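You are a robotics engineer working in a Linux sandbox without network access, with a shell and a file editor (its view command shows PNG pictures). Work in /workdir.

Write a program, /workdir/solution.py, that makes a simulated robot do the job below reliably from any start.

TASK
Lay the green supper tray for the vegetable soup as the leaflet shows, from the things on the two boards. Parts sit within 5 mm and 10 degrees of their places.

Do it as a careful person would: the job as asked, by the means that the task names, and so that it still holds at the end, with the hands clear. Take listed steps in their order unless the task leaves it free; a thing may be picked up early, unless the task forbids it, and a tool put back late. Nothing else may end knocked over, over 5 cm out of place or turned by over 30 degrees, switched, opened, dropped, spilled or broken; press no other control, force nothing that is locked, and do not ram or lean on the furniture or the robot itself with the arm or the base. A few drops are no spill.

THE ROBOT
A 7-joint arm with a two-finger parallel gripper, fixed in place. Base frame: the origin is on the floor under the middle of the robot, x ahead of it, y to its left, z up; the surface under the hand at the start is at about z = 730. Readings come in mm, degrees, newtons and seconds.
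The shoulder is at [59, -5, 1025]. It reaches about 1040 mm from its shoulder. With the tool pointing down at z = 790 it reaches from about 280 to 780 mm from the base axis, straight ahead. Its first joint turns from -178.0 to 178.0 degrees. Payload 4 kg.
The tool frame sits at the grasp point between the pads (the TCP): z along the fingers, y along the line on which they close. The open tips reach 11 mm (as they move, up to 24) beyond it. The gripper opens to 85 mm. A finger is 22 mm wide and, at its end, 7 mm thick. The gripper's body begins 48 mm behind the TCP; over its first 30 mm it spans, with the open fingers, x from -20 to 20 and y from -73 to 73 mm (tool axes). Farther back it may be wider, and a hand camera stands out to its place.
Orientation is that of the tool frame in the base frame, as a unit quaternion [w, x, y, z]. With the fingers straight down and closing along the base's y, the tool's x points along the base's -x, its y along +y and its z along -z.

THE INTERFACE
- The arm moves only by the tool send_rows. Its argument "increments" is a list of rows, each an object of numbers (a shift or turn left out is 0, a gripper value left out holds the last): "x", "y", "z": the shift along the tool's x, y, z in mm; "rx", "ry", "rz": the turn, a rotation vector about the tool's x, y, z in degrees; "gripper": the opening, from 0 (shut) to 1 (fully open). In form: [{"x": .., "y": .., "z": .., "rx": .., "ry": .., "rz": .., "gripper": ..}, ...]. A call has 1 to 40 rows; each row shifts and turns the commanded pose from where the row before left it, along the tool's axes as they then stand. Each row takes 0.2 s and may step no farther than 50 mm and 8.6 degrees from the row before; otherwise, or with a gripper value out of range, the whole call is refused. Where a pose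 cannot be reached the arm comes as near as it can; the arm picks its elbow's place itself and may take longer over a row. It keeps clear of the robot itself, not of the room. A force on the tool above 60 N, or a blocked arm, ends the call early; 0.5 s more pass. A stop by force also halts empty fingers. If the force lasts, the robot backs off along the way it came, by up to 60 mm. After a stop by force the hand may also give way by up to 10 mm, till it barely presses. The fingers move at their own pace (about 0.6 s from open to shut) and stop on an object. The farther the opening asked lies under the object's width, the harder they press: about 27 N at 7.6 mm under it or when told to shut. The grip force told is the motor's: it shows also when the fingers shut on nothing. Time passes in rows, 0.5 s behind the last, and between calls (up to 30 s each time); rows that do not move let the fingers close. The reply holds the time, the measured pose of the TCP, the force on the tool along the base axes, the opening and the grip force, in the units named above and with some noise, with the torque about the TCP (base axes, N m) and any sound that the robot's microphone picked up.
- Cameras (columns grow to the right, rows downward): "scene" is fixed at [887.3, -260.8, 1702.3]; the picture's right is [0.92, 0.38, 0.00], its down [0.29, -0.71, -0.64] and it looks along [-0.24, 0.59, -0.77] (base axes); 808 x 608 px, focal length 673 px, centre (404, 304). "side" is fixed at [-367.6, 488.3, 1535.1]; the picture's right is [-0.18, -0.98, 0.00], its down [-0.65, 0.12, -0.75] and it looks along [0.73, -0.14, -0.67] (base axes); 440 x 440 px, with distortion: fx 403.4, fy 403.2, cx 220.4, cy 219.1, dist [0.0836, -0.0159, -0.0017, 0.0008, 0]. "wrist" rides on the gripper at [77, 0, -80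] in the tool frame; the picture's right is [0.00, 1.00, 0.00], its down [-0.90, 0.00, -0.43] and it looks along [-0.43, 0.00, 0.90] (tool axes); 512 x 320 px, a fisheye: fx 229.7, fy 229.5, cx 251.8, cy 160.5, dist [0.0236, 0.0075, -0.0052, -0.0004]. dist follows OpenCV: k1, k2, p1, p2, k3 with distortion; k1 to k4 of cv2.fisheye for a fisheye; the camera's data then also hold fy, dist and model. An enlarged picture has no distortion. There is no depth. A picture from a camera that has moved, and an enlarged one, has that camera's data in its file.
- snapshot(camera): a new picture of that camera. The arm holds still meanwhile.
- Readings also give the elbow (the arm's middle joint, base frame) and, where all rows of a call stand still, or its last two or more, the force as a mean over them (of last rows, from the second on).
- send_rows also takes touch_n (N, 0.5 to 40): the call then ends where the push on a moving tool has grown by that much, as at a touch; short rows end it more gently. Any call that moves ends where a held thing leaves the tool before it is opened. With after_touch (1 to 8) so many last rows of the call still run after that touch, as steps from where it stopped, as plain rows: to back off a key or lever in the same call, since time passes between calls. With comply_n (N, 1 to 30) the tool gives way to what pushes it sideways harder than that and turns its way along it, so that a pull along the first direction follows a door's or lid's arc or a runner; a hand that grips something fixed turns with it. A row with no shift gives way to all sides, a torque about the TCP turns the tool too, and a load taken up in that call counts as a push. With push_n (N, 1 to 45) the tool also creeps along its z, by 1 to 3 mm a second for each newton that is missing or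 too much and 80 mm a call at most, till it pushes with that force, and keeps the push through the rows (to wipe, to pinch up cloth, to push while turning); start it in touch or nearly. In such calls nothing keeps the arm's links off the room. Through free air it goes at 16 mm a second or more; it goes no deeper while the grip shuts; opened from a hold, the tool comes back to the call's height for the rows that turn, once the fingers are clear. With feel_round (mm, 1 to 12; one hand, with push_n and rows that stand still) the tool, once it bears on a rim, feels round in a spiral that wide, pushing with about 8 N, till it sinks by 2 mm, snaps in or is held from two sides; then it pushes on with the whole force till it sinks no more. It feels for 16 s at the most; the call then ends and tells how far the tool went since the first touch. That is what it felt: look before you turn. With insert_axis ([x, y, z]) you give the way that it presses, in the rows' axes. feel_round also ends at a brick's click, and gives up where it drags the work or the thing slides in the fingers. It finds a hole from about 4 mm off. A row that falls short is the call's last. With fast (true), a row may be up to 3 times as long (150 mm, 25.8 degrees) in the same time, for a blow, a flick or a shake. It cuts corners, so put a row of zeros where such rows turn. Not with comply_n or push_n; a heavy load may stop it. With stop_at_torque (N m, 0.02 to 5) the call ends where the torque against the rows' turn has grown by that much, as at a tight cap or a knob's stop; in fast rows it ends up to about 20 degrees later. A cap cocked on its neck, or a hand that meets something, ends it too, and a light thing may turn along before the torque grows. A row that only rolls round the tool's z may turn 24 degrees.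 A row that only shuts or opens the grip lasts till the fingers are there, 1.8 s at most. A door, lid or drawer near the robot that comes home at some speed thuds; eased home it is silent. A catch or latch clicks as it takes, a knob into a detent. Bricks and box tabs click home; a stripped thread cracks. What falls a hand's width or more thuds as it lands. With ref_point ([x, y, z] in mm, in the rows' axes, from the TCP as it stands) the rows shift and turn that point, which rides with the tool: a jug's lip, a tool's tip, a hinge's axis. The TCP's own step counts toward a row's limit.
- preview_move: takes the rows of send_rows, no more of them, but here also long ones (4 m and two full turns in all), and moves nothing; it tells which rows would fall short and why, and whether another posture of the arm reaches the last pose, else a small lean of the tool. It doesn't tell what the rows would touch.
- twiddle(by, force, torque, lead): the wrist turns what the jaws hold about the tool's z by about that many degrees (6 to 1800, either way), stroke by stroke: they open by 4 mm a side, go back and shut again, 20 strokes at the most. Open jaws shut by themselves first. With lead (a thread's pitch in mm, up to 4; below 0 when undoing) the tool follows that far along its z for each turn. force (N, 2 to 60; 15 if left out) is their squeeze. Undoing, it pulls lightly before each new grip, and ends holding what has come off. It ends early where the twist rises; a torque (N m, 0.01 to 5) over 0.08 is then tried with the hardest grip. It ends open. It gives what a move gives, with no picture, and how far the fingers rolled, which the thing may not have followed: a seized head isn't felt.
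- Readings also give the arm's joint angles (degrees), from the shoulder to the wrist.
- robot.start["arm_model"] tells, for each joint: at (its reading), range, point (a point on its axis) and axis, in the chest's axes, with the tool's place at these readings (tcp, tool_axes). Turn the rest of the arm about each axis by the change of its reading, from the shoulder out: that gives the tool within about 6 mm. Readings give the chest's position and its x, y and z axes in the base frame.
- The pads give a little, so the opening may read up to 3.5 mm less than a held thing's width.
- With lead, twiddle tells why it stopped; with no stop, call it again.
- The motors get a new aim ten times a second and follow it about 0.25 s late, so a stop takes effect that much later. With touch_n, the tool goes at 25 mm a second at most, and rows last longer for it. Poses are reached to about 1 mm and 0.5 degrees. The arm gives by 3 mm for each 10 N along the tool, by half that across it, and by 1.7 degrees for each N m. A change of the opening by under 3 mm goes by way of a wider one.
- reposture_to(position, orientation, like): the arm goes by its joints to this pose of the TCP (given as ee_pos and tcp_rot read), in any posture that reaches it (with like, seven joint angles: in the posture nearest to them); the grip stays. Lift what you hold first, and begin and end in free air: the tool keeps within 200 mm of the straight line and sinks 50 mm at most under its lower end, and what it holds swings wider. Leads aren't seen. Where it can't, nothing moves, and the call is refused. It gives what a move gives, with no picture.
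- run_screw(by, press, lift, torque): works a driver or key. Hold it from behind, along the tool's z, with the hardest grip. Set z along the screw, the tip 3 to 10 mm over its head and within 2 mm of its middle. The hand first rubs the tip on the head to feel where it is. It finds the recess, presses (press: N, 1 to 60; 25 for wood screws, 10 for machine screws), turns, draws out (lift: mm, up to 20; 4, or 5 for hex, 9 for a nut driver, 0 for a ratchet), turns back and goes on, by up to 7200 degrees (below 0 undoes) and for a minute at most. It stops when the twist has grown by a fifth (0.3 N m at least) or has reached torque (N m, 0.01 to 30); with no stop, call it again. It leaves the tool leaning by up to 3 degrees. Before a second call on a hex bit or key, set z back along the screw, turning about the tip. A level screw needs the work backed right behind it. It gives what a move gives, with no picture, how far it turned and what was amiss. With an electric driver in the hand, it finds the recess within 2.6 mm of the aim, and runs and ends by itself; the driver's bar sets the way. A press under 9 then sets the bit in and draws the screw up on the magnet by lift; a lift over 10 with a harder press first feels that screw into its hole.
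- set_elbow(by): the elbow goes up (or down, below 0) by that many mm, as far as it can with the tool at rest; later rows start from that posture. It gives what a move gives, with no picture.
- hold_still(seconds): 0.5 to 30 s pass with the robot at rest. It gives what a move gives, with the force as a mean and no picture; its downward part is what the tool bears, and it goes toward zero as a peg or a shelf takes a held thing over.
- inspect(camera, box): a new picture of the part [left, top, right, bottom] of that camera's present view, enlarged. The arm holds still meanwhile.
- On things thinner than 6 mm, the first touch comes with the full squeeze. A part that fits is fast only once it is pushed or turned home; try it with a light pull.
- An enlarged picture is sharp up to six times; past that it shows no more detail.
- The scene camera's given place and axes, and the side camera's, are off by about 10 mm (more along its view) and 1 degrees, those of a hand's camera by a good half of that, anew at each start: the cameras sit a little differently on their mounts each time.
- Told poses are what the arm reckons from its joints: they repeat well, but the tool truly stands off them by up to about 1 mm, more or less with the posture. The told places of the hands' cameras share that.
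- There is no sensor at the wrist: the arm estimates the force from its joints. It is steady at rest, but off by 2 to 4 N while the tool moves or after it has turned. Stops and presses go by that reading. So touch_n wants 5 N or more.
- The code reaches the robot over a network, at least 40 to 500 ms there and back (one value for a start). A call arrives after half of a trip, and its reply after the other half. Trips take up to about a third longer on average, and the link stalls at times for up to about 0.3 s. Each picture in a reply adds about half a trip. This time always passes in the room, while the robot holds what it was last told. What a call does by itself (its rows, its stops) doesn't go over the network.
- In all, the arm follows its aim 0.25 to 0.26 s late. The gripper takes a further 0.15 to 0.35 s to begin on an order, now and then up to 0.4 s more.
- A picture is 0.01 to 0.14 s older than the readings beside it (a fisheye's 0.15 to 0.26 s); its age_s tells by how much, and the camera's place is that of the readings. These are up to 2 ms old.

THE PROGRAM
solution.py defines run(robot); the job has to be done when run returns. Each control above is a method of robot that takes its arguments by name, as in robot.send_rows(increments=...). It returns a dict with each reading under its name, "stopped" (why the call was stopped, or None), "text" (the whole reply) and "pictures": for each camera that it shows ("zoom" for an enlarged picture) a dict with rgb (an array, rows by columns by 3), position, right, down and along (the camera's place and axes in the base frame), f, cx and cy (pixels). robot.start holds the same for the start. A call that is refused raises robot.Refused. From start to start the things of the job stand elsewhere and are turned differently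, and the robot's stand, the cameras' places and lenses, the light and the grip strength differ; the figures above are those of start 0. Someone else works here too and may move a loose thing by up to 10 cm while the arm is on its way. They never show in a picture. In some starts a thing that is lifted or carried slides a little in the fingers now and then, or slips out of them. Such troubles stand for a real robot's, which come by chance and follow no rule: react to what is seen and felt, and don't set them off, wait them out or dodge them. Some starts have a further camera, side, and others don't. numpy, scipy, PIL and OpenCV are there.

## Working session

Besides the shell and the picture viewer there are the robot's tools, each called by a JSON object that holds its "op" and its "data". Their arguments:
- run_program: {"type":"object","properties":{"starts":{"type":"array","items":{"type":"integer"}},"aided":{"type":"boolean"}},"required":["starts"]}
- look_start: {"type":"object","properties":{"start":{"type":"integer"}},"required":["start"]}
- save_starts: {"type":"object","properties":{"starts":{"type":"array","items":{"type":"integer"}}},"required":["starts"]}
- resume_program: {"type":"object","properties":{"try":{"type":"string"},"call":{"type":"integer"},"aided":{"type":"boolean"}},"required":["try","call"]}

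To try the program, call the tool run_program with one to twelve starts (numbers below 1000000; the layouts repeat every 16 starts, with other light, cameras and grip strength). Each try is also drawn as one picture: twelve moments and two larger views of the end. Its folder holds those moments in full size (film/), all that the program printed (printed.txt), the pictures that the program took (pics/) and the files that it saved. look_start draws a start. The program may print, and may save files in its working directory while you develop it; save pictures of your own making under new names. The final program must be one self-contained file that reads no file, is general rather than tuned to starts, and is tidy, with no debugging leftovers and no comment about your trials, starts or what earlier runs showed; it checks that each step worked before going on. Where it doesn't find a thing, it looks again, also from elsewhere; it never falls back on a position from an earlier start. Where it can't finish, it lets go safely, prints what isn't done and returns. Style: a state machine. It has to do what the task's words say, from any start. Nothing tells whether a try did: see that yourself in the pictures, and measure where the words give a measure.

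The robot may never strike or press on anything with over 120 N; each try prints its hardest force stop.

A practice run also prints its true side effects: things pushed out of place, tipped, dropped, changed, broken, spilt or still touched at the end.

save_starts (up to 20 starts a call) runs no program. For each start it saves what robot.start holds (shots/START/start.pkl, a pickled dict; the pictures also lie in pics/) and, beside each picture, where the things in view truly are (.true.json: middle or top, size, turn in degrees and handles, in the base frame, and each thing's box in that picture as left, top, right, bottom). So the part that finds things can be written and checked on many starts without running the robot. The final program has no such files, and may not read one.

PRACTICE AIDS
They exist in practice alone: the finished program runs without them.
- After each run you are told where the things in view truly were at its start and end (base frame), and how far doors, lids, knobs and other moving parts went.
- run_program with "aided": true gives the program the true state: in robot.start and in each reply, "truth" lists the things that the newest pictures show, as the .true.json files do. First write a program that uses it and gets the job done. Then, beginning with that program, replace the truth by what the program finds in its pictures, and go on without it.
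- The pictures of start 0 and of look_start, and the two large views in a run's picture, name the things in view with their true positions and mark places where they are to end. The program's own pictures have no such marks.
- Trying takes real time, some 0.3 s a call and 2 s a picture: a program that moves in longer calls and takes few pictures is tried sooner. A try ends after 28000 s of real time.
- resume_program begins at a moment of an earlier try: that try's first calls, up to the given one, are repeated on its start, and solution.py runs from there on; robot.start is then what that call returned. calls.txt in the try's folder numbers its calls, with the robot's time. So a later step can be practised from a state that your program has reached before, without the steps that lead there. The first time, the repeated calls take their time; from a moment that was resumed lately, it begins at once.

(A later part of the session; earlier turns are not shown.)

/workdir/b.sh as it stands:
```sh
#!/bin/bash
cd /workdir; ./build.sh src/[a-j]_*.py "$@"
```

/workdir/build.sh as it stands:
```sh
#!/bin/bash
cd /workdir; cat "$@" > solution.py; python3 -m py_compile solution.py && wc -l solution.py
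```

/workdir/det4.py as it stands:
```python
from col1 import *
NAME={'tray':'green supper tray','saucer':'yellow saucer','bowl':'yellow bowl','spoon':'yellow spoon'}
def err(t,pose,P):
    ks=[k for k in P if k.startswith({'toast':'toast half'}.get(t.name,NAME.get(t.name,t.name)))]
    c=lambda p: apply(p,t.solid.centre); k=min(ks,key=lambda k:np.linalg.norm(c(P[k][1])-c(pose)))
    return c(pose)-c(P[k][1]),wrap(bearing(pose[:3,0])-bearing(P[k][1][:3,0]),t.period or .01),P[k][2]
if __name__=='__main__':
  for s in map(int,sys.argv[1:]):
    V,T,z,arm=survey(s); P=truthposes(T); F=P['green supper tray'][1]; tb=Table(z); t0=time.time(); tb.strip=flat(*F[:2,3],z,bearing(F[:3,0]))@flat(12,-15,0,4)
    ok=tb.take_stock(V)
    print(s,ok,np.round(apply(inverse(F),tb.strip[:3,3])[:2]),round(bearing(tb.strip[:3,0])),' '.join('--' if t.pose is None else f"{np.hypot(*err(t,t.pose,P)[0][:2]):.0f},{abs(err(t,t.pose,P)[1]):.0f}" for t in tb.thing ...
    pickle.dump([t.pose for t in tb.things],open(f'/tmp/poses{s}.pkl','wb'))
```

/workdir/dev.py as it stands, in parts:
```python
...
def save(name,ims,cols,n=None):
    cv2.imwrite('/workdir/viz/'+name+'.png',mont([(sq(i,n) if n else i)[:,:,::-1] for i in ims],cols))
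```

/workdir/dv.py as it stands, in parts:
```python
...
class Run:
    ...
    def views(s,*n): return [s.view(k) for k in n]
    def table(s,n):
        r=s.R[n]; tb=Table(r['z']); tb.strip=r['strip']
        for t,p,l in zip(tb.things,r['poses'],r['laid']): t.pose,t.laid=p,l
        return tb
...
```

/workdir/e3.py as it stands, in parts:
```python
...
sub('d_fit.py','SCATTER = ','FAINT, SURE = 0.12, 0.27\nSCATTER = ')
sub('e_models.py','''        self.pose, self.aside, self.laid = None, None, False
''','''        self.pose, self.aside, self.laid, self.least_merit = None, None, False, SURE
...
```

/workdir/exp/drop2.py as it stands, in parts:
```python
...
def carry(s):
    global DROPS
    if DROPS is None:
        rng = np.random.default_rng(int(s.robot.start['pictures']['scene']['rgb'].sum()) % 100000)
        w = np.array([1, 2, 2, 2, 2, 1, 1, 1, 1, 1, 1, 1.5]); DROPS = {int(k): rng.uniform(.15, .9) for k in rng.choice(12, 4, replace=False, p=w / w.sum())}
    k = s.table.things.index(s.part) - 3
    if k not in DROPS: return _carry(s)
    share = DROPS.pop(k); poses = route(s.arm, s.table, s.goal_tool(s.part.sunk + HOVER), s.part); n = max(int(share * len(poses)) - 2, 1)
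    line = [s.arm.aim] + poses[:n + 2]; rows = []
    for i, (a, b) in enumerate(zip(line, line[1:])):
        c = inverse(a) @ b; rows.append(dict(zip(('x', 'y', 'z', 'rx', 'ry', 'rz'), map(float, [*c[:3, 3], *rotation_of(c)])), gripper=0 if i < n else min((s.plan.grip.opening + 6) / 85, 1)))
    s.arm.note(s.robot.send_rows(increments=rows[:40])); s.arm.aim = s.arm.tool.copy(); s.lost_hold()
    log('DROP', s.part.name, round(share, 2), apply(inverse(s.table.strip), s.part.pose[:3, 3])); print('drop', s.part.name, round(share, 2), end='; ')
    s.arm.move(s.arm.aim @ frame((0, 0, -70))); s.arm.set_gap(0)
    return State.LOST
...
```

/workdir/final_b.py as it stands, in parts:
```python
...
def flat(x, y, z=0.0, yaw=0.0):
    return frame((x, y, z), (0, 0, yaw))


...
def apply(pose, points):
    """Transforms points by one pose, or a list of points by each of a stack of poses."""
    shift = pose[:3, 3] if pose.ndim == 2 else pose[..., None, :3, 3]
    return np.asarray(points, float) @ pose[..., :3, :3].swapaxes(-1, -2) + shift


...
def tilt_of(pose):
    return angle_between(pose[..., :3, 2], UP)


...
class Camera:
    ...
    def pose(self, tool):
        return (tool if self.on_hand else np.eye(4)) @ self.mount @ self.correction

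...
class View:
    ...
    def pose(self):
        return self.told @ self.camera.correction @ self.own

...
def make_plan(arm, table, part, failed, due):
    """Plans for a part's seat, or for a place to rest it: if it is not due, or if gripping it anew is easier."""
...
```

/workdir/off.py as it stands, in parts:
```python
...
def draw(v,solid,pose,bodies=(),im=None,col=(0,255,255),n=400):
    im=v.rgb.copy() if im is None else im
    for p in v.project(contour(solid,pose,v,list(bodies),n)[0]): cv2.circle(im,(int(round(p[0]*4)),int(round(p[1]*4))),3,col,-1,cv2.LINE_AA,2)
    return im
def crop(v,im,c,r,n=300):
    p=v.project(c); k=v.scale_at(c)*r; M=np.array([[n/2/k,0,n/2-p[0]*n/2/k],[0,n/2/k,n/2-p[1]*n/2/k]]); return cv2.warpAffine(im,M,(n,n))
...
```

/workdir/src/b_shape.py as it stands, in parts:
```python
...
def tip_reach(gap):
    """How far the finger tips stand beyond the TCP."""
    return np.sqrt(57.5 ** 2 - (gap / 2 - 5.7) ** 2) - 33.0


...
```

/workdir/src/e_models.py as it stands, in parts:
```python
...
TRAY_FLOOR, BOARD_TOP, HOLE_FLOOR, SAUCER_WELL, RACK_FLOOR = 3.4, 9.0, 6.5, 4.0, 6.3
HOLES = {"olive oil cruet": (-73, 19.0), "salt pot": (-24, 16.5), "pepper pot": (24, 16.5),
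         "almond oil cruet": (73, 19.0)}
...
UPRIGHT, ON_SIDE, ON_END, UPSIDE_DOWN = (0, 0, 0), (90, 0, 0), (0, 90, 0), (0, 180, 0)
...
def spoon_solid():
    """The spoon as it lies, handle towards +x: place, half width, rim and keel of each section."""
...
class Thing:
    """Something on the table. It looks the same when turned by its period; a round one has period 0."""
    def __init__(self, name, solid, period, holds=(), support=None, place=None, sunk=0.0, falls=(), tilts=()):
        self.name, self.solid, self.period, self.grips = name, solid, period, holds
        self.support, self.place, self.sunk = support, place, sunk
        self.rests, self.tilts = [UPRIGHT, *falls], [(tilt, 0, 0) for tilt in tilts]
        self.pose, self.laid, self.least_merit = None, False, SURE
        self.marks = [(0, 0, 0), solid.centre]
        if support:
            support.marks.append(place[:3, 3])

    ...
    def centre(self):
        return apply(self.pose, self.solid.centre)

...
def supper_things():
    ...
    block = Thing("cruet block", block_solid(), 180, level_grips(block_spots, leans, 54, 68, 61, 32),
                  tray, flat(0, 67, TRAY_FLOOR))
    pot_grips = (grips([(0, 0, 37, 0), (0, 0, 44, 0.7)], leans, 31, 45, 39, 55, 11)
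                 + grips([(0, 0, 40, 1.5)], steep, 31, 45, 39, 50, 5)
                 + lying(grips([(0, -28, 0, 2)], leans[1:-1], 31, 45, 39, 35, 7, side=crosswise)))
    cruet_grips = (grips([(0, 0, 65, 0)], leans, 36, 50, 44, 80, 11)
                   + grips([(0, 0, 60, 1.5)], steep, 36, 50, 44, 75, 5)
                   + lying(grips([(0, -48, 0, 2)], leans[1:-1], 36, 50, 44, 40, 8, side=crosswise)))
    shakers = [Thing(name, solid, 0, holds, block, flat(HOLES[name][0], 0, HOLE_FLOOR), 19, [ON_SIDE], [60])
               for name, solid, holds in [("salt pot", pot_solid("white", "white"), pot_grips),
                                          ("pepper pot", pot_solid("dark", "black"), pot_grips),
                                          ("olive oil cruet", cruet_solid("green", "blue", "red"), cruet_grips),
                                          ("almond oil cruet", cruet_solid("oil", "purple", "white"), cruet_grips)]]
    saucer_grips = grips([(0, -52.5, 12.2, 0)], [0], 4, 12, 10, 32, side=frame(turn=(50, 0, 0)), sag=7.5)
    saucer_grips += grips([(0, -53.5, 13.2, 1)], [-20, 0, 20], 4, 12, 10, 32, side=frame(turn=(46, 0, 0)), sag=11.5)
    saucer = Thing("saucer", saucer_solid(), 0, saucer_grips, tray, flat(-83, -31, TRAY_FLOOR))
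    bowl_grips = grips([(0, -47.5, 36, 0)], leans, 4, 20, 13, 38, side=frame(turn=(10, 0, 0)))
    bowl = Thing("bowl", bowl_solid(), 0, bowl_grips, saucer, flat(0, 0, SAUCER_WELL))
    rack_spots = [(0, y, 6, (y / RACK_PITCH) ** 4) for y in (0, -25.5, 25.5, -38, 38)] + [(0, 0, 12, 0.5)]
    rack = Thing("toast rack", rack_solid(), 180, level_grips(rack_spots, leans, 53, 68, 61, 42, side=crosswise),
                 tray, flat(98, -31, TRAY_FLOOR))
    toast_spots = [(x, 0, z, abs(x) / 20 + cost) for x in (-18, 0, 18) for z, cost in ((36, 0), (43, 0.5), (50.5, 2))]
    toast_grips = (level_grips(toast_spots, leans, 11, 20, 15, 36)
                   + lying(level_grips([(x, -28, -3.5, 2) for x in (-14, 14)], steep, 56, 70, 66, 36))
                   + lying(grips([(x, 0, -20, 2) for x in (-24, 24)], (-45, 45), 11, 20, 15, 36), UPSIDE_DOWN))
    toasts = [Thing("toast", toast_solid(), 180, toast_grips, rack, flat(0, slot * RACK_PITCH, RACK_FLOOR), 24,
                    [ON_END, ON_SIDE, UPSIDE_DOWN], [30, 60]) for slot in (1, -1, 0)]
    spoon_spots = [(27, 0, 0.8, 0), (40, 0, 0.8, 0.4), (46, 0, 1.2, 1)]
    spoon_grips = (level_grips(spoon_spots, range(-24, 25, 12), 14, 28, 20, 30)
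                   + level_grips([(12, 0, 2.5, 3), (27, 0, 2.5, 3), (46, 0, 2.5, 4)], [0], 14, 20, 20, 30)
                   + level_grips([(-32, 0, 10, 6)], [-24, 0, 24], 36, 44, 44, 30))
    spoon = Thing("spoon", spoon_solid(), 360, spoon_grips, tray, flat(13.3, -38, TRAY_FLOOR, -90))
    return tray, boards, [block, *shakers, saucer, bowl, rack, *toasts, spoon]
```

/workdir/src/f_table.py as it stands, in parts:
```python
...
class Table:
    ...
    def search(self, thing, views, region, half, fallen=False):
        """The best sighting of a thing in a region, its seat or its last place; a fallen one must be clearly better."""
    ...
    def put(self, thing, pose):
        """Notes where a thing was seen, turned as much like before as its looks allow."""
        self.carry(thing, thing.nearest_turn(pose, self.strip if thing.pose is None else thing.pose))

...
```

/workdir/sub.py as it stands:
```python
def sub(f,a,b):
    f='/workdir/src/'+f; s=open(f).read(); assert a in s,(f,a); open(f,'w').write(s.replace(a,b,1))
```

View /workdir/viz/t.png

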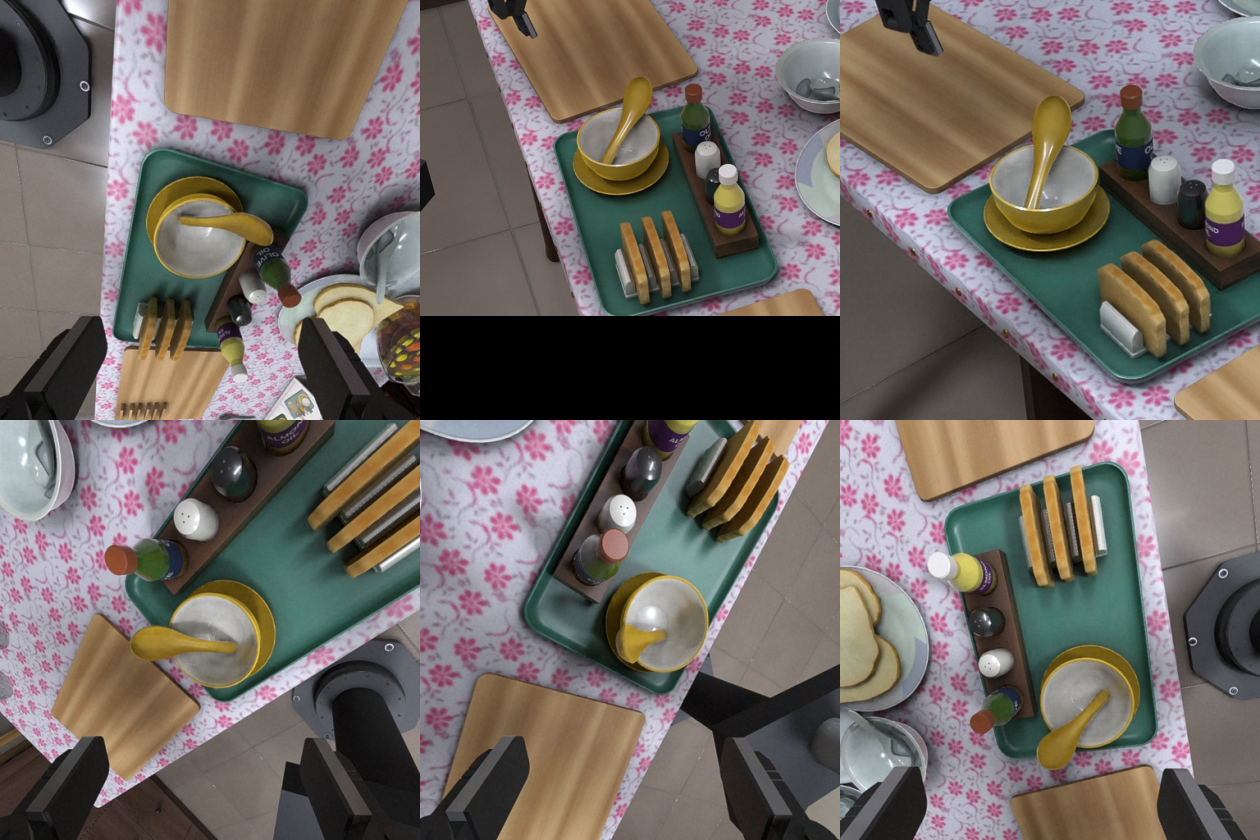

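```bash
cd /workdir && python - <<'E'
from sub import sub
sub('e_models.py',"self.rests, self.tilts = [UPRIGHT, *falls], [(tilt, 0, 0) for tilt in tilts]","self.rests, self.tilts = [UPRIGHT, *falls], tilts")
sub('e_models.py','''    shakers = [Thing(name, solid, 0, holds, block, flat(HOLES[name][0], 0, HOLE_FLOOR), 19, [ON_SIDE], [60])
''','''    shakers = [Thing(name, solid, 0, holds, block, flat(HOLES[name][0], 0, HOLE_FLOOR), 19, [ON_SIDE], [(60, 0, 0)])
''')
sub('e_models.py',"[ON_END, ON_SIDE, UPSIDE_DOWN], [30, 60]) for slot","[ON_END, ON_SIDE, UPSIDE_DOWN], [(30, 0, 0), (60, 0, 0)]) for slot")
sub('e_models.py','''    spoon = Thing("spoon", spoon_solid(), 360, spoon_grips, tray, flat(13.3, -38, TRAY_FLOOR, -90))
''','''    spoon = Thing("spoon", spoon_solid(), 360, spoon_grips, tray, flat(13.3, -38, TRAY_FLOOR, -90),
                  tilts=[(0, pitch, 0) for pitch in (-55, -35, 20, 40)])
''')
E
cat > t13.py <<'E'
from dv import *
R=Run('021_start108'); tb=R.table(288); sp=tb.parts[-1]; V=R.views(288,289,290,291,292); t0=time.time()
r=tb.search(sp,V,flat(*sp.centre[:2],tb.z),(190,190),True); print(r.merit,r.seen,apply(r.pose,sp.solid.centre),tilt_of(r.pose),time.time()-t0); tb.put(sp,r.pose)
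arm=R.arm; arm.roll=0.; p=make_plan(arm,tb,sp,[],True); print(p.cost,p.aside is not None,apply(p.grip.pose,(0,0,tip_reach(p.grip.width))),180-tilt_of(sp.pose@p.grip.pose))
save('t',[crop(v,draw(v,sp.solid,sp.pose,n=150),sp.centre,100) for v in V],5,300)
E
python t13.py
```

```text
0.7003929012501807 4.937826292596926 [391.9 338.  791.4] 38.55559376739514 2.64382266998291
1.0675855815263886 True [27.   0.   5.3] 16.055241112095615
```

```bash
cd /workdir && sed 's/^    k = s.table.things.index(s.part) - 3/        DROPS[11] = rng.uniform(.55, .92)\n    k = s.table.things.index(s.part) - 3/; s/rng.choice(12, 4/rng.choice(12, 3/' exp/drop2.py > exp/drop3.py && sed -n 1,12p exp/drop3.py && ./b.sh exp/devtail.py exp/drop3.py && python -c "import ast;ast.parse(open('solution.py').read())" && python det4.py 19
```

```text
# ======== practice: lets go of some parts while they move
DROPS = None
_carry = Job.carry
def carry(s):
    global DROPS
    if DROPS is None:
        rng = np.random.default_rng(int(s.robot.start['pictures']['scene']['rgb'].sum()) % 100000)
        w = np.array([1, 2, 2, 2, 2, 1, 1, 1, 1, 1, 1, 1.5]); DROPS = {int(k): rng.uniform(.15, .9) for k in rng.choice(12, 3, replace=False, p=w / w.sum())}
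        DROPS[11] = rng.uniform(.55, .92)
    k = s.table.things.index(s.part) - 3
    if k not in DROPS: return _carry(s)
1943 solution.py
19 True [ 5. -8.] -46 1,0 2,0 1,0 0,0 1,0 1,0 0,0 1,0 1,0 1,0 1,0 1,0 1,0 0,0 1,0 [-322, 336] 20
```

{"op": "run_program", "data": {"starts": [121,122,123,124,125,126,127,128,129,130,131,132], "aided": true}}

```text
start 121: the program ran to its end; ended at 722 s after 545 calls; force stops 0; side effects: none; picture: runs/034_start121/film.png
truly, at the start (base frame, mm): green supper tray middle [465.0, 286.0, 738.0], turned -50.0 degrees; cruet block middle [739.0, 113.0, 752.0], turned -38.0 degrees; olive oil cruet middle [762.0, 266.0, 788.0], turned -101.0 degrees; salt pot middle [601.0, 53.0, 769.0], turned -33.0 degrees; pepper pot middle [850.0, 29.0, 769.0], turned -112.0 degrees; almond oil cruet middle [636.0, -19.0, 797.0], turned 0.0 degrees; yellow saucer middle [205.0, 682.0, 748.0], turned -41.0 degrees; yellow bowl middle [340.0, 548.0, 766.0], turned 177.0 degrees; toast rack middle [218.0, 396.0, 754.0], turned 120.0 degrees; toast half middle [724.0, -73.0, 768.0], turned -38.0 degrees; toast half middle [746.0, -44.0, 768.0], turned -38.0 degrees; toast half middle [768.0, -16.0, 768.0], turned -38.0 degrees; yellow spoon middle [127.0, 510.0, 750.0], turned -41.0 degrees; beech board middle [215.0, 526.0, 734.0], turned -41.0 degrees
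truly, at the end (base frame, mm): green supper tray middle [464.0, 286.0, 738.0], turned -50.0 degrees; cruet block middle [517.0, 330.0, 747.0], turned -50.0 degrees; olive oil cruet middle [471.0, 385.0, 798.0], turned -67.0 degrees; salt pot middle [502.0, 348.0, 770.0], turned 0.0 degrees; pepper pot middle [532.0, 311.0, 770.0], turned -86.0 degrees; almond oil cruet middle [563.0, 273.0, 798.0], turned 58.0 degrees; yellow saucer middle [388.0, 330.0, 744.0], turned -18.0 degrees; yellow bowl middle [388.0, 331.0, 765.0], turned 150.0 degrees; toast rack middle [502.0, 191.0, 749.0], turned 130.0 degrees; toast half middle [482.0, 175.0, 769.0], turned -50.0 degrees; toast half middle [501.0, 191.0, 769.0], turned -50.0 degrees; toast half middle [522.0, 208.0, 769.0], turned -50.0 degrees; yellow spoon middle [445.0, 252.0, 745.0], turned -140.0 degrees; bread slice middle [710.0, 438.0, 769.0]; bread plate middle [693.0, 432.0, 749.0], turned -45.0 degrees; soup spoon middle [603.0, 522.0, 768.0], turned -48.0 degrees
drop pepper pot 0.66; The pepper pot has slipped out of the fingers.
drop almond oil cruet 0.85; The almond oil cruet has slipped out of the fingers.
drop spoon 0.59; The spoon has slipped out of the fingers.
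The tray is laid.
real 1138 {'survey': 1, 'inspect': 17, 'grasp': 16, 'release': 13, 'search': 4, 'lost': 3, 'review': 1}

start 122: the program ran to its end; ended at 1123 s after 626 calls; force stops 0; side effects: none; picture: runs/034_start122/film.png
truly, at the start (base frame, mm): green supper tray middle [484.0, -46.0, 738.0], turned -89.0 degrees; cruet block middle [628.0, -343.0, 750.0], turned -139.0 degrees; olive oil cruet middle [487.0, -260.0, 797.0], turned -90.0 degrees; salt pot middle [426.0, -555.0, 760.0], turned -5.0 degrees; pepper pot middle [353.0, -297.0, 761.0], turned 152.0 degrees; almond oil cruet middle [568.0, -468.0, 797.0], turned 48.0 degrees; yellow saucer middle [620.0, 368.0, 746.0], turned 77.0 degrees; yellow bowl middle [472.0, 200.0, 766.0], turned 164.0 degrees; toast rack middle [500.0, 380.0, 754.0], turned -173.0 degrees; toast half middle [407.0, -448.0, 768.0], turned -90.0 degrees; toast half middle [443.0, -448.0, 768.0], turned -90.0 degrees; toast half middle [479.0, -448.0, 768.0], turned -90.0 degrees; yellow spoon middle [432.0, 344.0, 750.0], turned -86.0 degrees; beech board middle [506.0, 293.0, 734.0], turned -86.0 degrees; tumbler middle [750.0, 400.0, 776.0], turned -90.0 degrees; tumbler middle [700.0, 520.0, 776.0], turned -90.0 degrees
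truly, at the end (base frame, mm): green supper tray middle [484.0, -46.0, 738.0], turned -89.0 degrees; cruet block middle [552.0, -45.0, 747.0], turned -88.0 degrees; olive oil cruet middle [551.0, 28.0, 798.0], turned -57.0 degrees; salt pot middle [551.0, -21.0, 770.0], turned 41.0 degrees; pepper pot middle [554.0, -70.0, 770.0], turned -163.0 degrees; almond oil cruet middle [555.0, -117.0, 798.0], turned 84.0 degrees; yellow saucer middle [451.0, 36.0, 744.0], turned 89.0 degrees; yellow bowl middle [451.0, 36.0, 765.0], turned 137.0 degrees; toast rack middle [456.0, -144.0, 749.0], turned 92.0 degrees; toast half middle [455.0, -145.0, 769.0], turned -88.0 degrees; toast half middle [430.0, -145.0, 769.0], turned -88.0 degrees; toast half middle [480.0, -144.0, 769.0], turned -88.0 degrees; yellow spoon middle [447.0, -59.0, 745.0], turned -178.0 degrees; bread slice middle [761.0, -93.0, 769.0]; bread plate middle [745.0, -85.0, 749.0], turned -90.0 degrees; bread slice middle [768.0, -53.0, 760.0]
drop salt pot 0.86; The salt pot has slipped out of the fingers.
drop almond oil cruet 0.65; The almond oil cruet has slipped out of the fingers.
drop toast 0.54; The toast has slipped out of the fingers.
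drop spoon 0.89; The spoon has slipped out of the fingers.
The tray is laid.
real 1706 {'survey': 1, 'inspect': 20, 'grasp': 20, 'release': 14, 'lost': 4, 'search': 6, 'review': 1}

start 123: the program ran to its end; ended at 2211 s after 1350 calls; force stops 0; side effects: tray saucer is still touched; picture: runs/034_start123/film.png
truly, at the start (base frame, mm): green supper tray middle [438.0, 386.0, 738.0], turned -45.0 degrees; cruet block middle [666.0, 259.0, 752.0], turned 57.0 degrees; olive oil cruet middle [722.0, -39.0, 788.0], turned -112.0 degrees; salt pot middle [549.0, 182.0, 769.0], turned -45.0 degrees; pepper pot middle [821.0, 138.0, 769.0], turned -106.0 degrees; almond oil cruet middle [730.0, 202.0, 797.0], turned 136.0 degrees; yellow saucer middle [162.0, 765.0, 749.0], turned 150.0 degrees; yellow bowl middle [318.0, 656.0, 766.0], turned 3.0 degrees; toast rack middle [231.0, 493.0, 754.0], turned -22.0 degrees; toast half middle [675.0, 42.0, 768.0], turned -45.0 degrees; toast half middle [701.0, 67.0, 768.0], turned -45.0 degrees; toast half middle [726.0, 93.0, 768.0], turned -45.0 degrees; yellow spoon middle [115.0, 602.0, 750.0], turned -39.0 degrees; beech board middle [680.0, 157.0, 742.0], turned -45.0 degrees; soup bowl middle [912.0, -2.0, 758.0], turned -55.0 degrees
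truly, at the end (base frame, mm): green supper tray middle [438.0, 386.0, 738.0], turned -45.0 degrees; cruet block middle [487.0, 433.0, 747.0], turned 135.0 degrees; olive oil cruet middle [436.0, 484.0, 798.0], turned -58.0 degrees; salt pot middle [471.0, 450.0, 770.0], turned 101.0 degrees; pepper pot middle [505.0, 415.0, 770.0], turned 14.0 degrees; almond oil cruet middle [540.0, 381.0, 798.0], turned 155.0 degrees; yellow saucer middle [107.0, 161.0, 71.0], turned 134.0 degrees; yellow bowl middle [680.0, 242.0, 766.0], turned -67.0 degrees; toast rack middle [486.0, 294.0, 749.0], turned -45.0 degrees; toast half middle [486.0, 293.0, 769.0], turned -44.0 degrees; toast half middle [503.0, 312.0, 769.0], turned -45.0 degrees; toast half middle [468.0, 275.0, 769.0], turned -45.0 degrees; yellow spoon middle [423.0, 349.0, 745.0], turned -135.0 degrees; bread plate middle [657.0, 538.0, 749.0], turned -45.0 degrees; bread slice middle [675.0, 544.0, 769.0]; soup spoon middle [567.0, 628.0, 768.0], turned -48.0 degrees
drop salt pot 0.22; The salt pot has slipped out of the fingers.
The pepper pot has slipped out of the fingers.
drop olive oil cruet 0.87; The olive oil cruet has slipped out of the fingers.
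drop toast rack 0.47; The toast rack has slipped out of the fingers.
The saucer has slipped out of the fingers.
The saucer has slipped out of the fingers.
gave up the saucer was not found within reach
drop spoon 0.7; The spoon has slipped out of the fingers.
The tray is laid.
real 3337 {'survey': 1, 'inspect': 35, 'grasp': 30, 'release': 18, 'lost': 7, 'search': 27, 'put_back': 3, 'review': 1}

start 124: the program ran to its end; ended at 823 s after 496 calls; force stops 0; side effects: none; picture: runs/034_start124/film.png
truly, at the start (base frame, mm): green supper tray middle [474.0, 269.0, 738.0], turned -48.0 degrees; cruet block middle [806.0, 156.0, 750.0], turned -145.0 degrees; olive oil cruet middle [753.0, 275.0, 788.0], turned -157.0 degrees; salt pot middle [668.0, -96.0, 760.0], turned -6.0 degrees; pepper pot middle [630.0, 108.0, 769.0], turned 117.0 degrees; almond oil cruet middle [759.0, -170.0, 788.0], turned 179.0 degrees; yellow saucer middle [166.0, 637.0, 749.0], turned -76.0 degrees; yellow bowl middle [413.0, 602.0, 757.0], turned 59.0 degrees; toast rack middle [282.0, 434.0, 754.0], turned -60.0 degrees; toast half middle [711.0, -64.0, 768.0], turned -45.0 degrees; toast half middle [736.0, -39.0, 768.0], turned -45.0 degrees; toast half middle [762.0, -13.0, 768.0], turned -45.0 degrees; yellow spoon middle [146.0, 497.0, 750.0], turned -38.0 degrees; beech board middle [716.0, 51.0, 742.0], turned -45.0 degrees
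truly, at the end (base frame, mm): green supper tray middle [474.0, 269.0, 738.0], turned -48.0 degrees; cruet block middle [525.0, 315.0, 747.0], turned -48.0 degrees; olive oil cruet middle [476.0, 369.0, 798.0], turned -121.0 degrees; salt pot middle [509.0, 333.0, 770.0], turned 39.0 degrees; pepper pot middle [541.0, 298.0, 770.0], turned 134.0 degrees; almond oil cruet middle [575.0, 261.0, 798.0], turned -153.0 degrees; yellow saucer middle [396.0, 311.0, 744.0], turned -69.0 degrees; yellow bowl middle [395.0, 311.0, 765.0], turned 15.0 degrees; toast rack middle [517.0, 177.0, 749.0], turned -48.0 degrees; toast half middle [515.0, 176.0, 769.0], turned -48.0 degrees; toast half middle [498.0, 160.0, 769.0], turned -48.0 degrees; toast half middle [535.0, 194.0, 769.0], turned -48.0 degrees; yellow spoon middle [456.0, 234.0, 745.0], turned -138.0 degrees; bread slice middle [710.0, 438.0, 769.0]; bread plate middle [693.0, 432.0, 749.0], turned -45.0 degrees; bread slice middle [686.0, 470.0, 760.0]
drop salt pot 0.33; The salt pot has slipped out of the fingers.
drop toast 0.77; The toast has slipped out of the fingers.
drop spoon 0.59; The spoon has slipped out of the fingers.
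The tray is laid.
real 1174 {'survey': 1, 'inspect': 15, 'grasp': 15, 'release': 12, 'lost': 3, 'search': 3, 'review': 1}

start 125: the program ran to its end; ended at 819 s after 607 calls; force stops 0; side effects: none; picture: runs/034_start125/film.png
truly, at the start (base frame, mm): green supper tray middle [518.0, -101.0, 738.0], turned -90.0 degrees; cruet block middle [612.0, -395.0, 752.0], turned -90.0 degrees; olive oil cruet middle [546.0, -325.0, 797.0], turned 50.0 degrees; salt pot middle [516.0, -603.0, 761.0], turned 164.0 degrees; pepper pot middle [457.0, -301.0, 769.0], turned 152.0 degrees; almond oil cruet middle [455.0, -410.0, 797.0], turned -9.0 degrees; yellow saucer middle [616.0, 373.0, 747.0], turned -172.0 degrees; yellow bowl middle [678.0, 170.0, 762.0], turned -76.0 degrees; toast rack middle [547.0, 226.0, 754.0], turned -2.0 degrees; toast half middle [457.0, -498.0, 768.0], turned -90.0 degrees; toast half middle [493.0, -498.0, 768.0], turned -90.0 degrees; toast half middle [529.0, -498.0, 768.0], turned -90.0 degrees; yellow spoon middle [483.0, 287.0, 750.0], turned -92.0 degrees; beech board middle [542.0, -420.0, 742.0], turned -90.0 degrees
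truly, at the end (base frame, mm): green supper tray middle [518.0, -100.0, 738.0], turned -90.0 degrees; cruet block middle [586.0, -101.0, 747.0], turned -90.0 degrees; olive oil cruet middle [585.0, -27.0, 798.0], turned 86.0 degrees; salt pot middle [586.0, -77.0, 770.0], turned -168.0 degrees; pepper pot middle [586.0, -125.0, 770.0], turned 172.0 degrees; almond oil cruet middle [586.0, -174.0, 798.0], turned 29.0 degrees; yellow saucer middle [487.0, -18.0, 744.0], turned 179.0 degrees; yellow bowl middle [487.0, -18.0, 765.0], turned -135.0 degrees; toast rack middle [487.0, -198.0, 749.0], turned -90.0 degrees; toast half middle [462.0, -199.0, 769.0], turned -90.0 degrees; toast half middle [512.0, -198.0, 769.0], turned -90.0 degrees; toast half middle [487.0, -199.0, 769.0], turned -90.0 degrees; yellow spoon middle [481.0, -114.0, 745.0], turned 179.0 degrees; bread slice middle [811.0, -143.0, 769.0]; bread plate middle [795.0, -135.0, 749.0], turned -90.0 degrees; bread slice middle [818.0, -103.0, 760.0]
drop almond oil cruet 0.89; The almond oil cruet has slipped out of the fingers.
drop toast 0.42; The toast has slipped out of the fingers.
The toast has slipped out of the fingers.
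drop spoon 0.79; The spoon has slipped out of the fingers.
The tray is laid.
real 1293 {'survey': 1, 'inspect': 19, 'grasp': 19, 'release': 14, 'lost': 4, 'search': 5, 'review': 1}

start 126: the program ran to its end; ended at 1205 s after 742 calls; force stops 0; side effects: none; picture: runs/034_start126/film.png
truly, at the start (base frame, mm): green supper tray middle [513.0, 172.0, 738.0], turned -44.0 degrees; cruet block middle [828.0, -31.0, 752.0], turned 115.0 degrees; olive oil cruet middle [715.0, -67.0, 797.0], turned 115.0 degrees; salt pot middle [605.0, -55.0, 769.0], turned 109.0 degrees; pepper pot middle [766.0, -252.0, 760.0], turned 55.0 degrees; almond oil cruet middle [634.0, -116.0, 788.0], turned -105.0 degrees; yellow saucer middle [300.0, 543.0, 748.0], turned 180.0 degrees; yellow bowl middle [361.0, 374.0, 766.0], turned -47.0 degrees; toast rack middle [294.0, 291.0, 754.0], turned -132.0 degrees; toast half middle [746.0, -170.0, 768.0], turned -45.0 degrees; toast half middle [772.0, -145.0, 768.0], turned -45.0 degrees; toast half middle [797.0, -119.0, 768.0], turned -45.0 degrees; yellow spoon middle [191.0, 394.0, 750.0], turned -47.0 degrees; beech board middle [751.0, -55.0, 742.0], turned -45.0 degrees
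truly, at the end (base frame, mm): green supper tray middle [513.0, 172.0, 738.0], turned -44.0 degrees; cruet block middle [560.0, 221.0, 747.0], turned 136.0 degrees; olive oil cruet middle [507.0, 273.0, 798.0], turned 145.0 degrees; salt pot middle [543.0, 237.0, 770.0], turned 143.0 degrees; pepper pot middle [577.0, 203.0, 770.0], turned 128.0 degrees; almond oil cruet middle [612.0, 168.0, 798.0], turned 107.0 degrees; yellow saucer middle [431.0, 207.0, 744.0], turned 171.0 degrees; yellow bowl middle [432.0, 207.0, 765.0], turned -77.0 degrees; toast rack middle [561.0, 81.0, 749.0], turned 136.0 degrees; toast half middle [559.0, 81.0, 769.0], turned -44.0 degrees; toast half middle [542.0, 62.0, 769.0], turned -44.0 degrees; toast half middle [579.0, 99.0, 769.0], turned -44.0 degrees; yellow spoon middle [424.0, 323.0, 743.0], turned -139.0 degrees; bread slice middle [746.0, 332.0, 769.0]; bread plate middle [728.0, 326.0, 749.0], turned -45.0 degrees; bread slice middle [722.0, 364.0, 760.0]
drop salt pot 0.51; The salt pot has slipped out of the fingers.
drop pepper pot 0.65; The pepper pot has slipped out of the fingers.
drop almond oil cruet 0.76; The almond oil cruet has slipped out of the fingers.
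drop spoon 0.61; The spoon has slipped out of the fingers.
gave up the spoon could not be put in its place
The tray is laid.
real 2125 {'survey': 1, 'inspect': 31, 'grasp': 17, 'release': 13, 'lost': 4, 'search': 17, 'review': 1}

start 127: the program ran to its end; ended at 1211 s after 774 calls; force stops 0; side effects: none; picture: runs/034_start127/film.png
truly, at the start (base frame, mm): green supper tray middle [373.0, 350.0, 738.0], turned -45.0 degrees; cruet block middle [641.0, 154.0, 752.0], turned -45.0 degrees; olive oil cruet middle [533.0, 144.0, 797.0], turned -160.0 degrees; salt pot middle [661.0, 289.0, 760.0], turned 113.0 degrees; pepper pot middle [498.0, 53.0, 769.0], turned 164.0 degrees; almond oil cruet middle [708.0, -74.0, 788.0], turned 122.0 degrees; yellow saucer middle [127.0, 678.0, 749.0], turned -48.0 degrees; yellow bowl middle [264.0, 591.0, 766.0], turned -117.0 degrees; toast rack middle [146.0, 498.0, 754.0], turned 42.0 degrees; toast half middle [605.0, -29.0, 768.0], turned -45.0 degrees; toast half middle [630.0, -3.0, 768.0], turned -45.0 degrees; toast half middle [655.0, 22.0, 768.0], turned -45.0 degrees; yellow spoon middle [57.0, 594.0, 750.0], turned -48.0 degrees; beech board middle [609.0, 87.0, 742.0], turned -45.0 degrees; bread slice middle [604.0, 473.0, 769.0]; bread plate middle [587.0, 467.0, 749.0], turned -45.0 degrees
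truly, at the end (base frame, mm): green supper tray middle [374.0, 350.0, 738.0], turned -45.0 degrees; cruet block middle [421.0, 398.0, 747.0], turned -45.0 degrees; olive oil cruet middle [369.0, 449.0, 798.0], turned -120.0 degrees; salt pot middle [404.0, 415.0, 770.0], turned -118.0 degrees; pepper pot middle [438.0, 382.0, 770.0], turned -152.0 degrees; almond oil cruet middle [472.0, 346.0, 798.0], turned -133.0 degrees; yellow saucer middle [293.0, 387.0, 744.0], turned -35.0 degrees; yellow bowl middle [292.0, 389.0, 765.0], turned -140.0 degrees; toast rack middle [421.0, 260.0, 749.0], turned -45.0 degrees; toast half middle [438.0, 279.0, 769.0], turned -45.0 degrees; toast half middle [420.0, 260.0, 769.0], turned -45.0 degrees; toast half middle [402.0, 242.0, 769.0], turned -45.0 degrees; yellow spoon middle [357.0, 315.0, 745.0], turned -136.0 degrees; soup spoon middle [496.0, 557.0, 768.0], turned -48.0 degrees; bread slice middle [604.0, 473.0, 769.0]; bread plate middle [586.0, 468.0, 749.0], turned -45.0 degrees
drop salt pot 0.19; The salt pot has slipped out of the fingers.
drop olive oil cruet 0.73; The olive oil cruet has slipped out of the fingers.
drop almond oil cruet 0.44; The almond oil cruet has slipped out of the fingers.
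drop spoon 0.85; The spoon has slipped out of the fingers.
The tray is laid.
real 1964 {'survey': 1, 'inspect': 23, 'grasp': 21, 'release': 14, 'lost': 4, 'search': 7, 'put_back': 2, 'review': 1}

start 128: the program ran to its end; ended at 817 s after 570 calls; force stops 0; side effects: none; picture: runs/034_start128/film.png
truly, at the start (base frame, mm): green supper tray middle [461.0, 402.0, 738.0], turned -43.0 degrees; cruet block middle [712.0, 224.0, 752.0], turned -45.0 degrees; olive oil cruet middle [672.0, 162.0, 797.0], turned 30.0 degrees; salt pot middle [735.0, 386.0, 760.0], turned -116.0 degrees; pepper pot middle [597.0, 55.0, 760.0], turned 72.0 degrees; almond oil cruet middle [551.0, 191.0, 797.0], turned -171.0 degrees; yellow saucer middle [192.0, 694.0, 749.0], turned -48.0 degrees; yellow bowl middle [312.0, 612.0, 766.0], turned -43.0 degrees; toast rack middle [211.0, 513.0, 754.0], turned 42.0 degrees; toast half middle [675.0, 42.0, 768.0], turned -45.0 degrees; toast half middle [701.0, 67.0, 768.0], turned -45.0 degrees; toast half middle [726.0, 93.0, 768.0], turned -45.0 degrees; yellow spoon middle [122.0, 610.0, 750.0], turned -48.0 degrees; beech board middle [680.0, 157.0, 742.0], turned -45.0 degrees; bread plate middle [657.0, 538.0, 749.0], turned -45.0 degrees; bread slice middle [675.0, 544.0, 769.0]
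truly, at the end (base frame, mm): green supper tray middle [461.0, 402.0, 738.0], turned -43.0 degrees; cruet block middle [508.0, 452.0, 747.0], turned -43.0 degrees; olive oil cruet middle [454.0, 502.0, 798.0], turned 69.0 degrees; salt pot middle [490.0, 467.0, 770.0], turned -75.0 degrees; pepper pot middle [526.0, 435.0, 770.0], turned 112.0 degrees; almond oil cruet middle [561.0, 401.0, 798.0], turned -160.0 degrees; yellow saucer middle [379.0, 437.0, 744.0], turned -88.0 degrees; yellow bowl middle [380.0, 437.0, 765.0], turned -61.0 degrees; toast rack middle [512.0, 312.0, 749.0], turned -44.0 degrees; toast half middle [529.0, 331.0, 769.0], turned -44.0 degrees; toast half middle [511.0, 312.0, 769.0], turned -44.0 degrees; toast half middle [493.0, 294.0, 769.0], turned -44.0 degrees; yellow spoon middle [446.0, 366.0, 745.0], turned -134.0 degrees; bread slice middle [675.0, 544.0, 769.0]; bread plate middle [657.0, 538.0, 749.0], turned -45.0 degrees; soup spoon middle [567.0, 628.0, 768.0], turned -48.0 degrees
drop cruet block 0.33; The cruet block has slipped out of the fingers.
drop olive oil cruet 0.82; The olive oil cruet has slipped out of the fingers.
drop almond oil cruet 0.22; The almond oil cruet has slipped out of the fingers.
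drop spoon 0.68; The spoon has slipped out of the fingers.
The tray is laid.
real 1295 {'survey': 1, 'inspect': 18, 'grasp': 18, 'lost': 4, 'search': 4, 'release': 14, 'review': 1}

start 129: the program ran to its end; ended at 2194 s after 1071 calls; force stops 0; side effects: none; picture: runs/034_start129/film.png
truly, at the start (base frame, mm): green supper tray middle [469.0, -71.0, 738.0], turned -91.0 degrees; cruet block middle [568.0, -379.0, 752.0], turned -88.0 degrees; olive oil cruet middle [692.0, -252.0, 788.0], turned 132.0 degrees; salt pot middle [671.0, -417.0, 760.0], turned -116.0 degrees; pepper pot middle [393.0, -309.0, 769.0], turned 60.0 degrees; almond oil cruet middle [494.0, -384.0, 797.0], turned 59.0 degrees; yellow saucer middle [576.0, 406.0, 749.0], turned 4.0 degrees; yellow bowl middle [639.0, 248.0, 757.0], turned -177.0 degrees; toast rack middle [461.0, 217.0, 754.0], turned -153.0 degrees; toast half middle [416.0, -486.0, 768.0], turned -88.0 degrees; toast half middle [452.0, -485.0, 768.0], turned -88.0 degrees; toast half middle [488.0, -484.0, 768.0], turned -88.0 degrees; yellow spoon middle [406.0, 359.0, 750.0], turned -87.0 degrees; beech board middle [479.0, 307.0, 734.0], turned -87.0 degrees; tumbler middle [750.0, 400.0, 776.0], turned -90.0 degrees; tumbler middle [700.0, 520.0, 776.0], turned -90.0 degrees
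truly, at the end (base frame, mm): green supper tray middle [469.0, -71.0, 738.0], turned -91.0 degrees; cruet block middle [537.0, -72.0, 747.0], turned -91.0 degrees; olive oil cruet middle [538.0, 1.0, 798.0], turned 160.0 degrees; salt pot middle [537.0, -48.0, 770.0], turned -29.0 degrees; pepper pot middle [481.0, -98.0, 749.0], turned -175.0 degrees; almond oil cruet middle [535.0, -144.0, 798.0], turned 86.0 degrees; yellow saucer middle [438.0, 12.0, 744.0], turned 0.0 degrees; yellow bowl middle [438.0, 12.0, 765.0], turned 150.0 degrees; toast rack middle [437.0, -168.0, 749.0], turned -91.0 degrees; toast half middle [462.0, -167.0, 769.0], turned -88.0 degrees; toast half middle [412.0, -168.0, 769.0], turned -91.0 degrees; toast half middle [436.0, -167.0, 769.0], turned -91.0 degrees; yellow spoon middle [527.0, -346.0, 750.0], turned 136.0 degrees; bread slice middle [761.0, -93.0, 769.0]; bread plate middle [745.0, -85.0, 749.0], turned -90.0 degrees; bread slice middle [768.0, -53.0, 760.0]
drop pepper pot 0.85; The pepper pot has slipped out of the fingers.
gave up the pepper pot could not be put in its place
drop saucer 0.25; The saucer has slipped out of the fingers.
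drop toast 0.65; The toast has slipped out of the fingers.
drop spoon 0.67; The spoon has slipped out of the fingers.
gave up the spoon could not be put in its place
The tray is laid.
real 3533 {'survey': 1, 'inspect': 42, 'grasp': 26, 'release': 21, 'lost': 4, 'search': 18, 'put_back': 1, 'review': 1}

start 130: the program ran to its end; ended at 1249 s after 677 calls; force stops 0; side effects: none; picture: runs/034_start130/film.png
truly, at the start (base frame, mm): green supper tray middle [547.0, -86.0, 738.0], turned -84.0 degrees; cruet block middle [657.0, -430.0, 751.0], turned -162.0 degrees; olive oil cruet middle [478.0, -390.0, 797.0], turned 35.0 degrees; salt pot middle [740.0, -302.0, 760.0], turned 69.0 degrees; pepper pot middle [682.0, -313.0, 760.0], turned -8.0 degrees; almond oil cruet middle [473.0, -606.0, 788.0], turned 129.0 degrees; yellow saucer middle [600.0, 382.0, 749.0], turned -3.0 degrees; yellow bowl middle [630.0, 210.0, 766.0], turned 128.0 degrees; toast rack middle [482.0, 174.0, 754.0], turned -169.0 degrees; toast half middle [457.0, -498.0, 768.0], turned -90.0 degrees; toast half middle [493.0, -498.0, 768.0], turned -90.0 degrees; toast half middle [529.0, -498.0, 768.0], turned -90.0 degrees; yellow spoon middle [468.0, 318.0, 750.0], turned -76.0 degrees; soup spoon middle [795.0, -8.0, 768.0], turned -93.0 degrees; soup bowl middle [794.0, 19.0, 758.0], turned -90.0 degrees; beech board middle [549.0, 280.0, 734.0], turned -76.0 degrees
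truly, at the end (base frame, mm): green supper tray middle [547.0, -86.0, 738.0], turned -84.0 degrees; cruet block middle [615.0, -79.0, 747.0], turned -84.0 degrees; olive oil cruet middle [608.0, -7.0, 798.0], turned 81.0 degrees; salt pot middle [613.0, -55.0, 770.0], turned 135.0 degrees; pepper pot middle [617.0, -105.0, 770.0], turned 38.0 degrees; almond oil cruet middle [623.0, -153.0, 798.0], turned -176.0 degrees; yellow saucer middle [510.0, -7.0, 744.0], turned 13.0 degrees; yellow bowl middle [509.0, -7.0, 765.0], turned 94.0 degrees; toast rack middle [526.0, -187.0, 749.0], turned 95.0 degrees; toast half middle [526.0, -187.0, 769.0], turned -85.0 degrees; toast half middle [550.0, -183.0, 769.0], turned -85.0 degrees; toast half middle [500.0, -189.0, 769.0], turned -85.0 degrees; yellow spoon middle [459.0, 81.0, 735.0], turned -166.0 degrees; bread slice middle [811.0, -143.0, 769.0]; bread plate middle [795.0, -135.0, 749.0], turned -90.0 degrees; soup spoon middle [795.0, -8.0, 768.0], turned -93.0 degrees
drop almond oil cruet 0.54; The almond oil cruet has slipped out of the fingers.
drop toast 0.64; The toast has slipped out of the fingers.
drop spoon 0.72; The spoon has slipped out of the fingers.
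gave up the spoon could not be put in its place
The tray is laid.
real 1987 {'survey': 1, 'inspect': 29, 'grasp': 18, 'release': 11, 'search': 17, 'lost': 3, 'review': 1}

start 131: the program ran to its end; ended at 988 s after 769 calls; force stops 0; side effects: none; picture: runs/034_start131/film.png
truly, at the start (base frame, mm): green supper tray middle [453.0, 407.0, 738.0], turned -43.0 degrees; cruet block middle [712.0, 224.0, 752.0], turned -45.0 degrees; olive oil cruet middle [561.0, 139.0, 797.0], turned -157.0 degrees; salt pot middle [582.0, 60.0, 760.0], turned -179.0 degrees; pepper pot middle [612.0, 217.0, 769.0], turned -75.0 degrees; almond oil cruet middle [757.0, 442.0, 788.0], turned 148.0 degrees; yellow saucer middle [192.0, 725.0, 749.0], turned -159.0 degrees; yellow bowl middle [396.0, 690.0, 757.0], turned -46.0 degrees; toast rack middle [195.0, 517.0, 754.0], turned -22.0 degrees; toast half middle [675.0, 42.0, 768.0], turned -45.0 degrees; toast half middle [701.0, 67.0, 768.0], turned -45.0 degrees; toast half middle [726.0, 93.0, 768.0], turned -45.0 degrees; yellow spoon middle [130.0, 620.0, 750.0], turned -46.0 degrees; beech board middle [219.0, 629.0, 734.0], turned -46.0 degrees
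truly, at the end (base frame, mm): green supper tray middle [453.0, 407.0, 738.0], turned -43.0 degrees; cruet block middle [499.0, 457.0, 747.0], turned -44.0 degrees; olive oil cruet middle [446.0, 507.0, 798.0], turned -115.0 degrees; salt pot middle [482.0, 473.0, 770.0], turned -1.0 degrees; pepper pot middle [519.0, 439.0, 770.0], turned 114.0 degrees; almond oil cruet middle [552.0, 407.0, 798.0], turned 114.0 degrees; yellow saucer middle [370.0, 441.0, 744.0], turned -154.0 degrees; yellow bowl middle [369.0, 441.0, 765.0], turned -80.0 degrees; toast rack middle [504.0, 317.0, 749.0], turned -43.0 degrees; toast half middle [520.0, 336.0, 769.0], turned -43.0 degrees; toast half middle [486.0, 298.0, 769.0], turned -43.0 degrees; toast half middle [504.0, 318.0, 769.0], turned -43.0 degrees; yellow spoon middle [437.0, 372.0, 745.0], turned -133.0 degrees; bread slice middle [675.0, 544.0, 769.0]; bread plate middle [657.0, 538.0, 749.0], turned -45.0 degrees; soup spoon middle [567.0, 628.0, 768.0], turned -48.0 degrees
drop salt pot 0.79; The salt pot has slipped out of the fingers.
The salt pot has slipped out of the fingers.
drop pepper pot 0.17; The pepper pot has slipped out of the fingers.
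drop almond oil cruet 0.3; The almond oil cruet has slipped out of the fingers.
drop spoon 0.59; The spoon has slipped out of the fingers.
The tray is laid.
real 1752 {'survey': 1, 'inspect': 25, 'grasp': 23, 'release': 15, 'lost': 5, 'search': 7, 'put_back': 3, 'review': 1}

start 132: the program ran to its end; ended at 1155 s after 717 calls; force stops 0; side effects: none; picture: runs/034_start132/film.png
truly, at the start (base frame, mm): green supper tray middle [447.0, 320.0, 738.0], turned -45.0 degrees; cruet block middle [712.0, 153.0, 752.0], turned -45.0 degrees; olive oil cruet middle [839.0, 253.0, 788.0], turned 84.0 degrees; salt pot middle [566.0, 166.0, 769.0], turned -111.0 degrees; pepper pot middle [612.0, -31.0, 760.0], turned -92.0 degrees; almond oil cruet middle [585.0, 53.0, 797.0], turned -107.0 degrees; yellow saucer middle [217.0, 687.0, 749.0], turned -23.0 degrees; yellow bowl middle [302.0, 530.0, 766.0], turned -44.0 degrees; toast rack middle [227.0, 452.0, 754.0], turned 46.0 degrees; toast half middle [675.0, -29.0, 768.0], turned -45.0 degrees; toast half middle [701.0, -4.0, 768.0], turned -45.0 degrees; toast half middle [726.0, 22.0, 768.0], turned -45.0 degrees; yellow spoon middle [131.0, 541.0, 750.0], turned -44.0 degrees; bread slice middle [675.0, 473.0, 769.0]; bread plate middle [657.0, 467.0, 749.0], turned -45.0 degrees; beech board middle [680.0, 86.0, 742.0], turned -45.0 degrees
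truly, at the end (base frame, mm): green supper tray middle [447.0, 320.0, 738.0], turned -45.0 degrees; cruet block middle [495.0, 368.0, 747.0], turned -45.0 degrees; olive oil cruet middle [443.0, 420.0, 798.0], turned 154.0 degrees; salt pot middle [478.0, 385.0, 770.0], turned -90.0 degrees; pepper pot middle [513.0, 351.0, 770.0], turned -54.0 degrees; almond oil cruet middle [547.0, 316.0, 798.0], turned -77.0 degrees; yellow saucer middle [366.0, 357.0, 744.0], turned -43.0 degrees; yellow bowl middle [366.0, 357.0, 765.0], turned -62.0 degrees; toast rack middle [494.0, 228.0, 749.0], turned -45.0 degrees; toast half middle [493.0, 227.0, 769.0], turned -45.0 degrees; toast half middle [475.0, 210.0, 769.0], turned -46.0 degrees; toast half middle [512.0, 246.0, 769.0], turned -45.0 degrees; yellow spoon middle [359.0, 336.0, 783.0], turned -115.0 degrees; bread slice middle [675.0, 473.0, 769.0]; bread plate middle [657.0, 467.0, 749.0], turned -45.0 degrees; soup spoon middle [567.0, 557.0, 768.0], turned -48.0 degrees
drop pepper pot 0.56; The pepper pot has slipped out of the fingers.
drop bowl 0.23; The bowl has slipped out of the fingers.
drop toast 0.47; The toast has slipped out of the fingers.
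drop spoon 0.88; The spoon has slipped out of the fingers.
gave up the spoon could not be put in its place
The tray is laid.
real 1990 {'survey': 1, 'inspect': 29, 'grasp': 15, 'release': 11, 'lost': 4, 'search': 17, 'review': 1}
```

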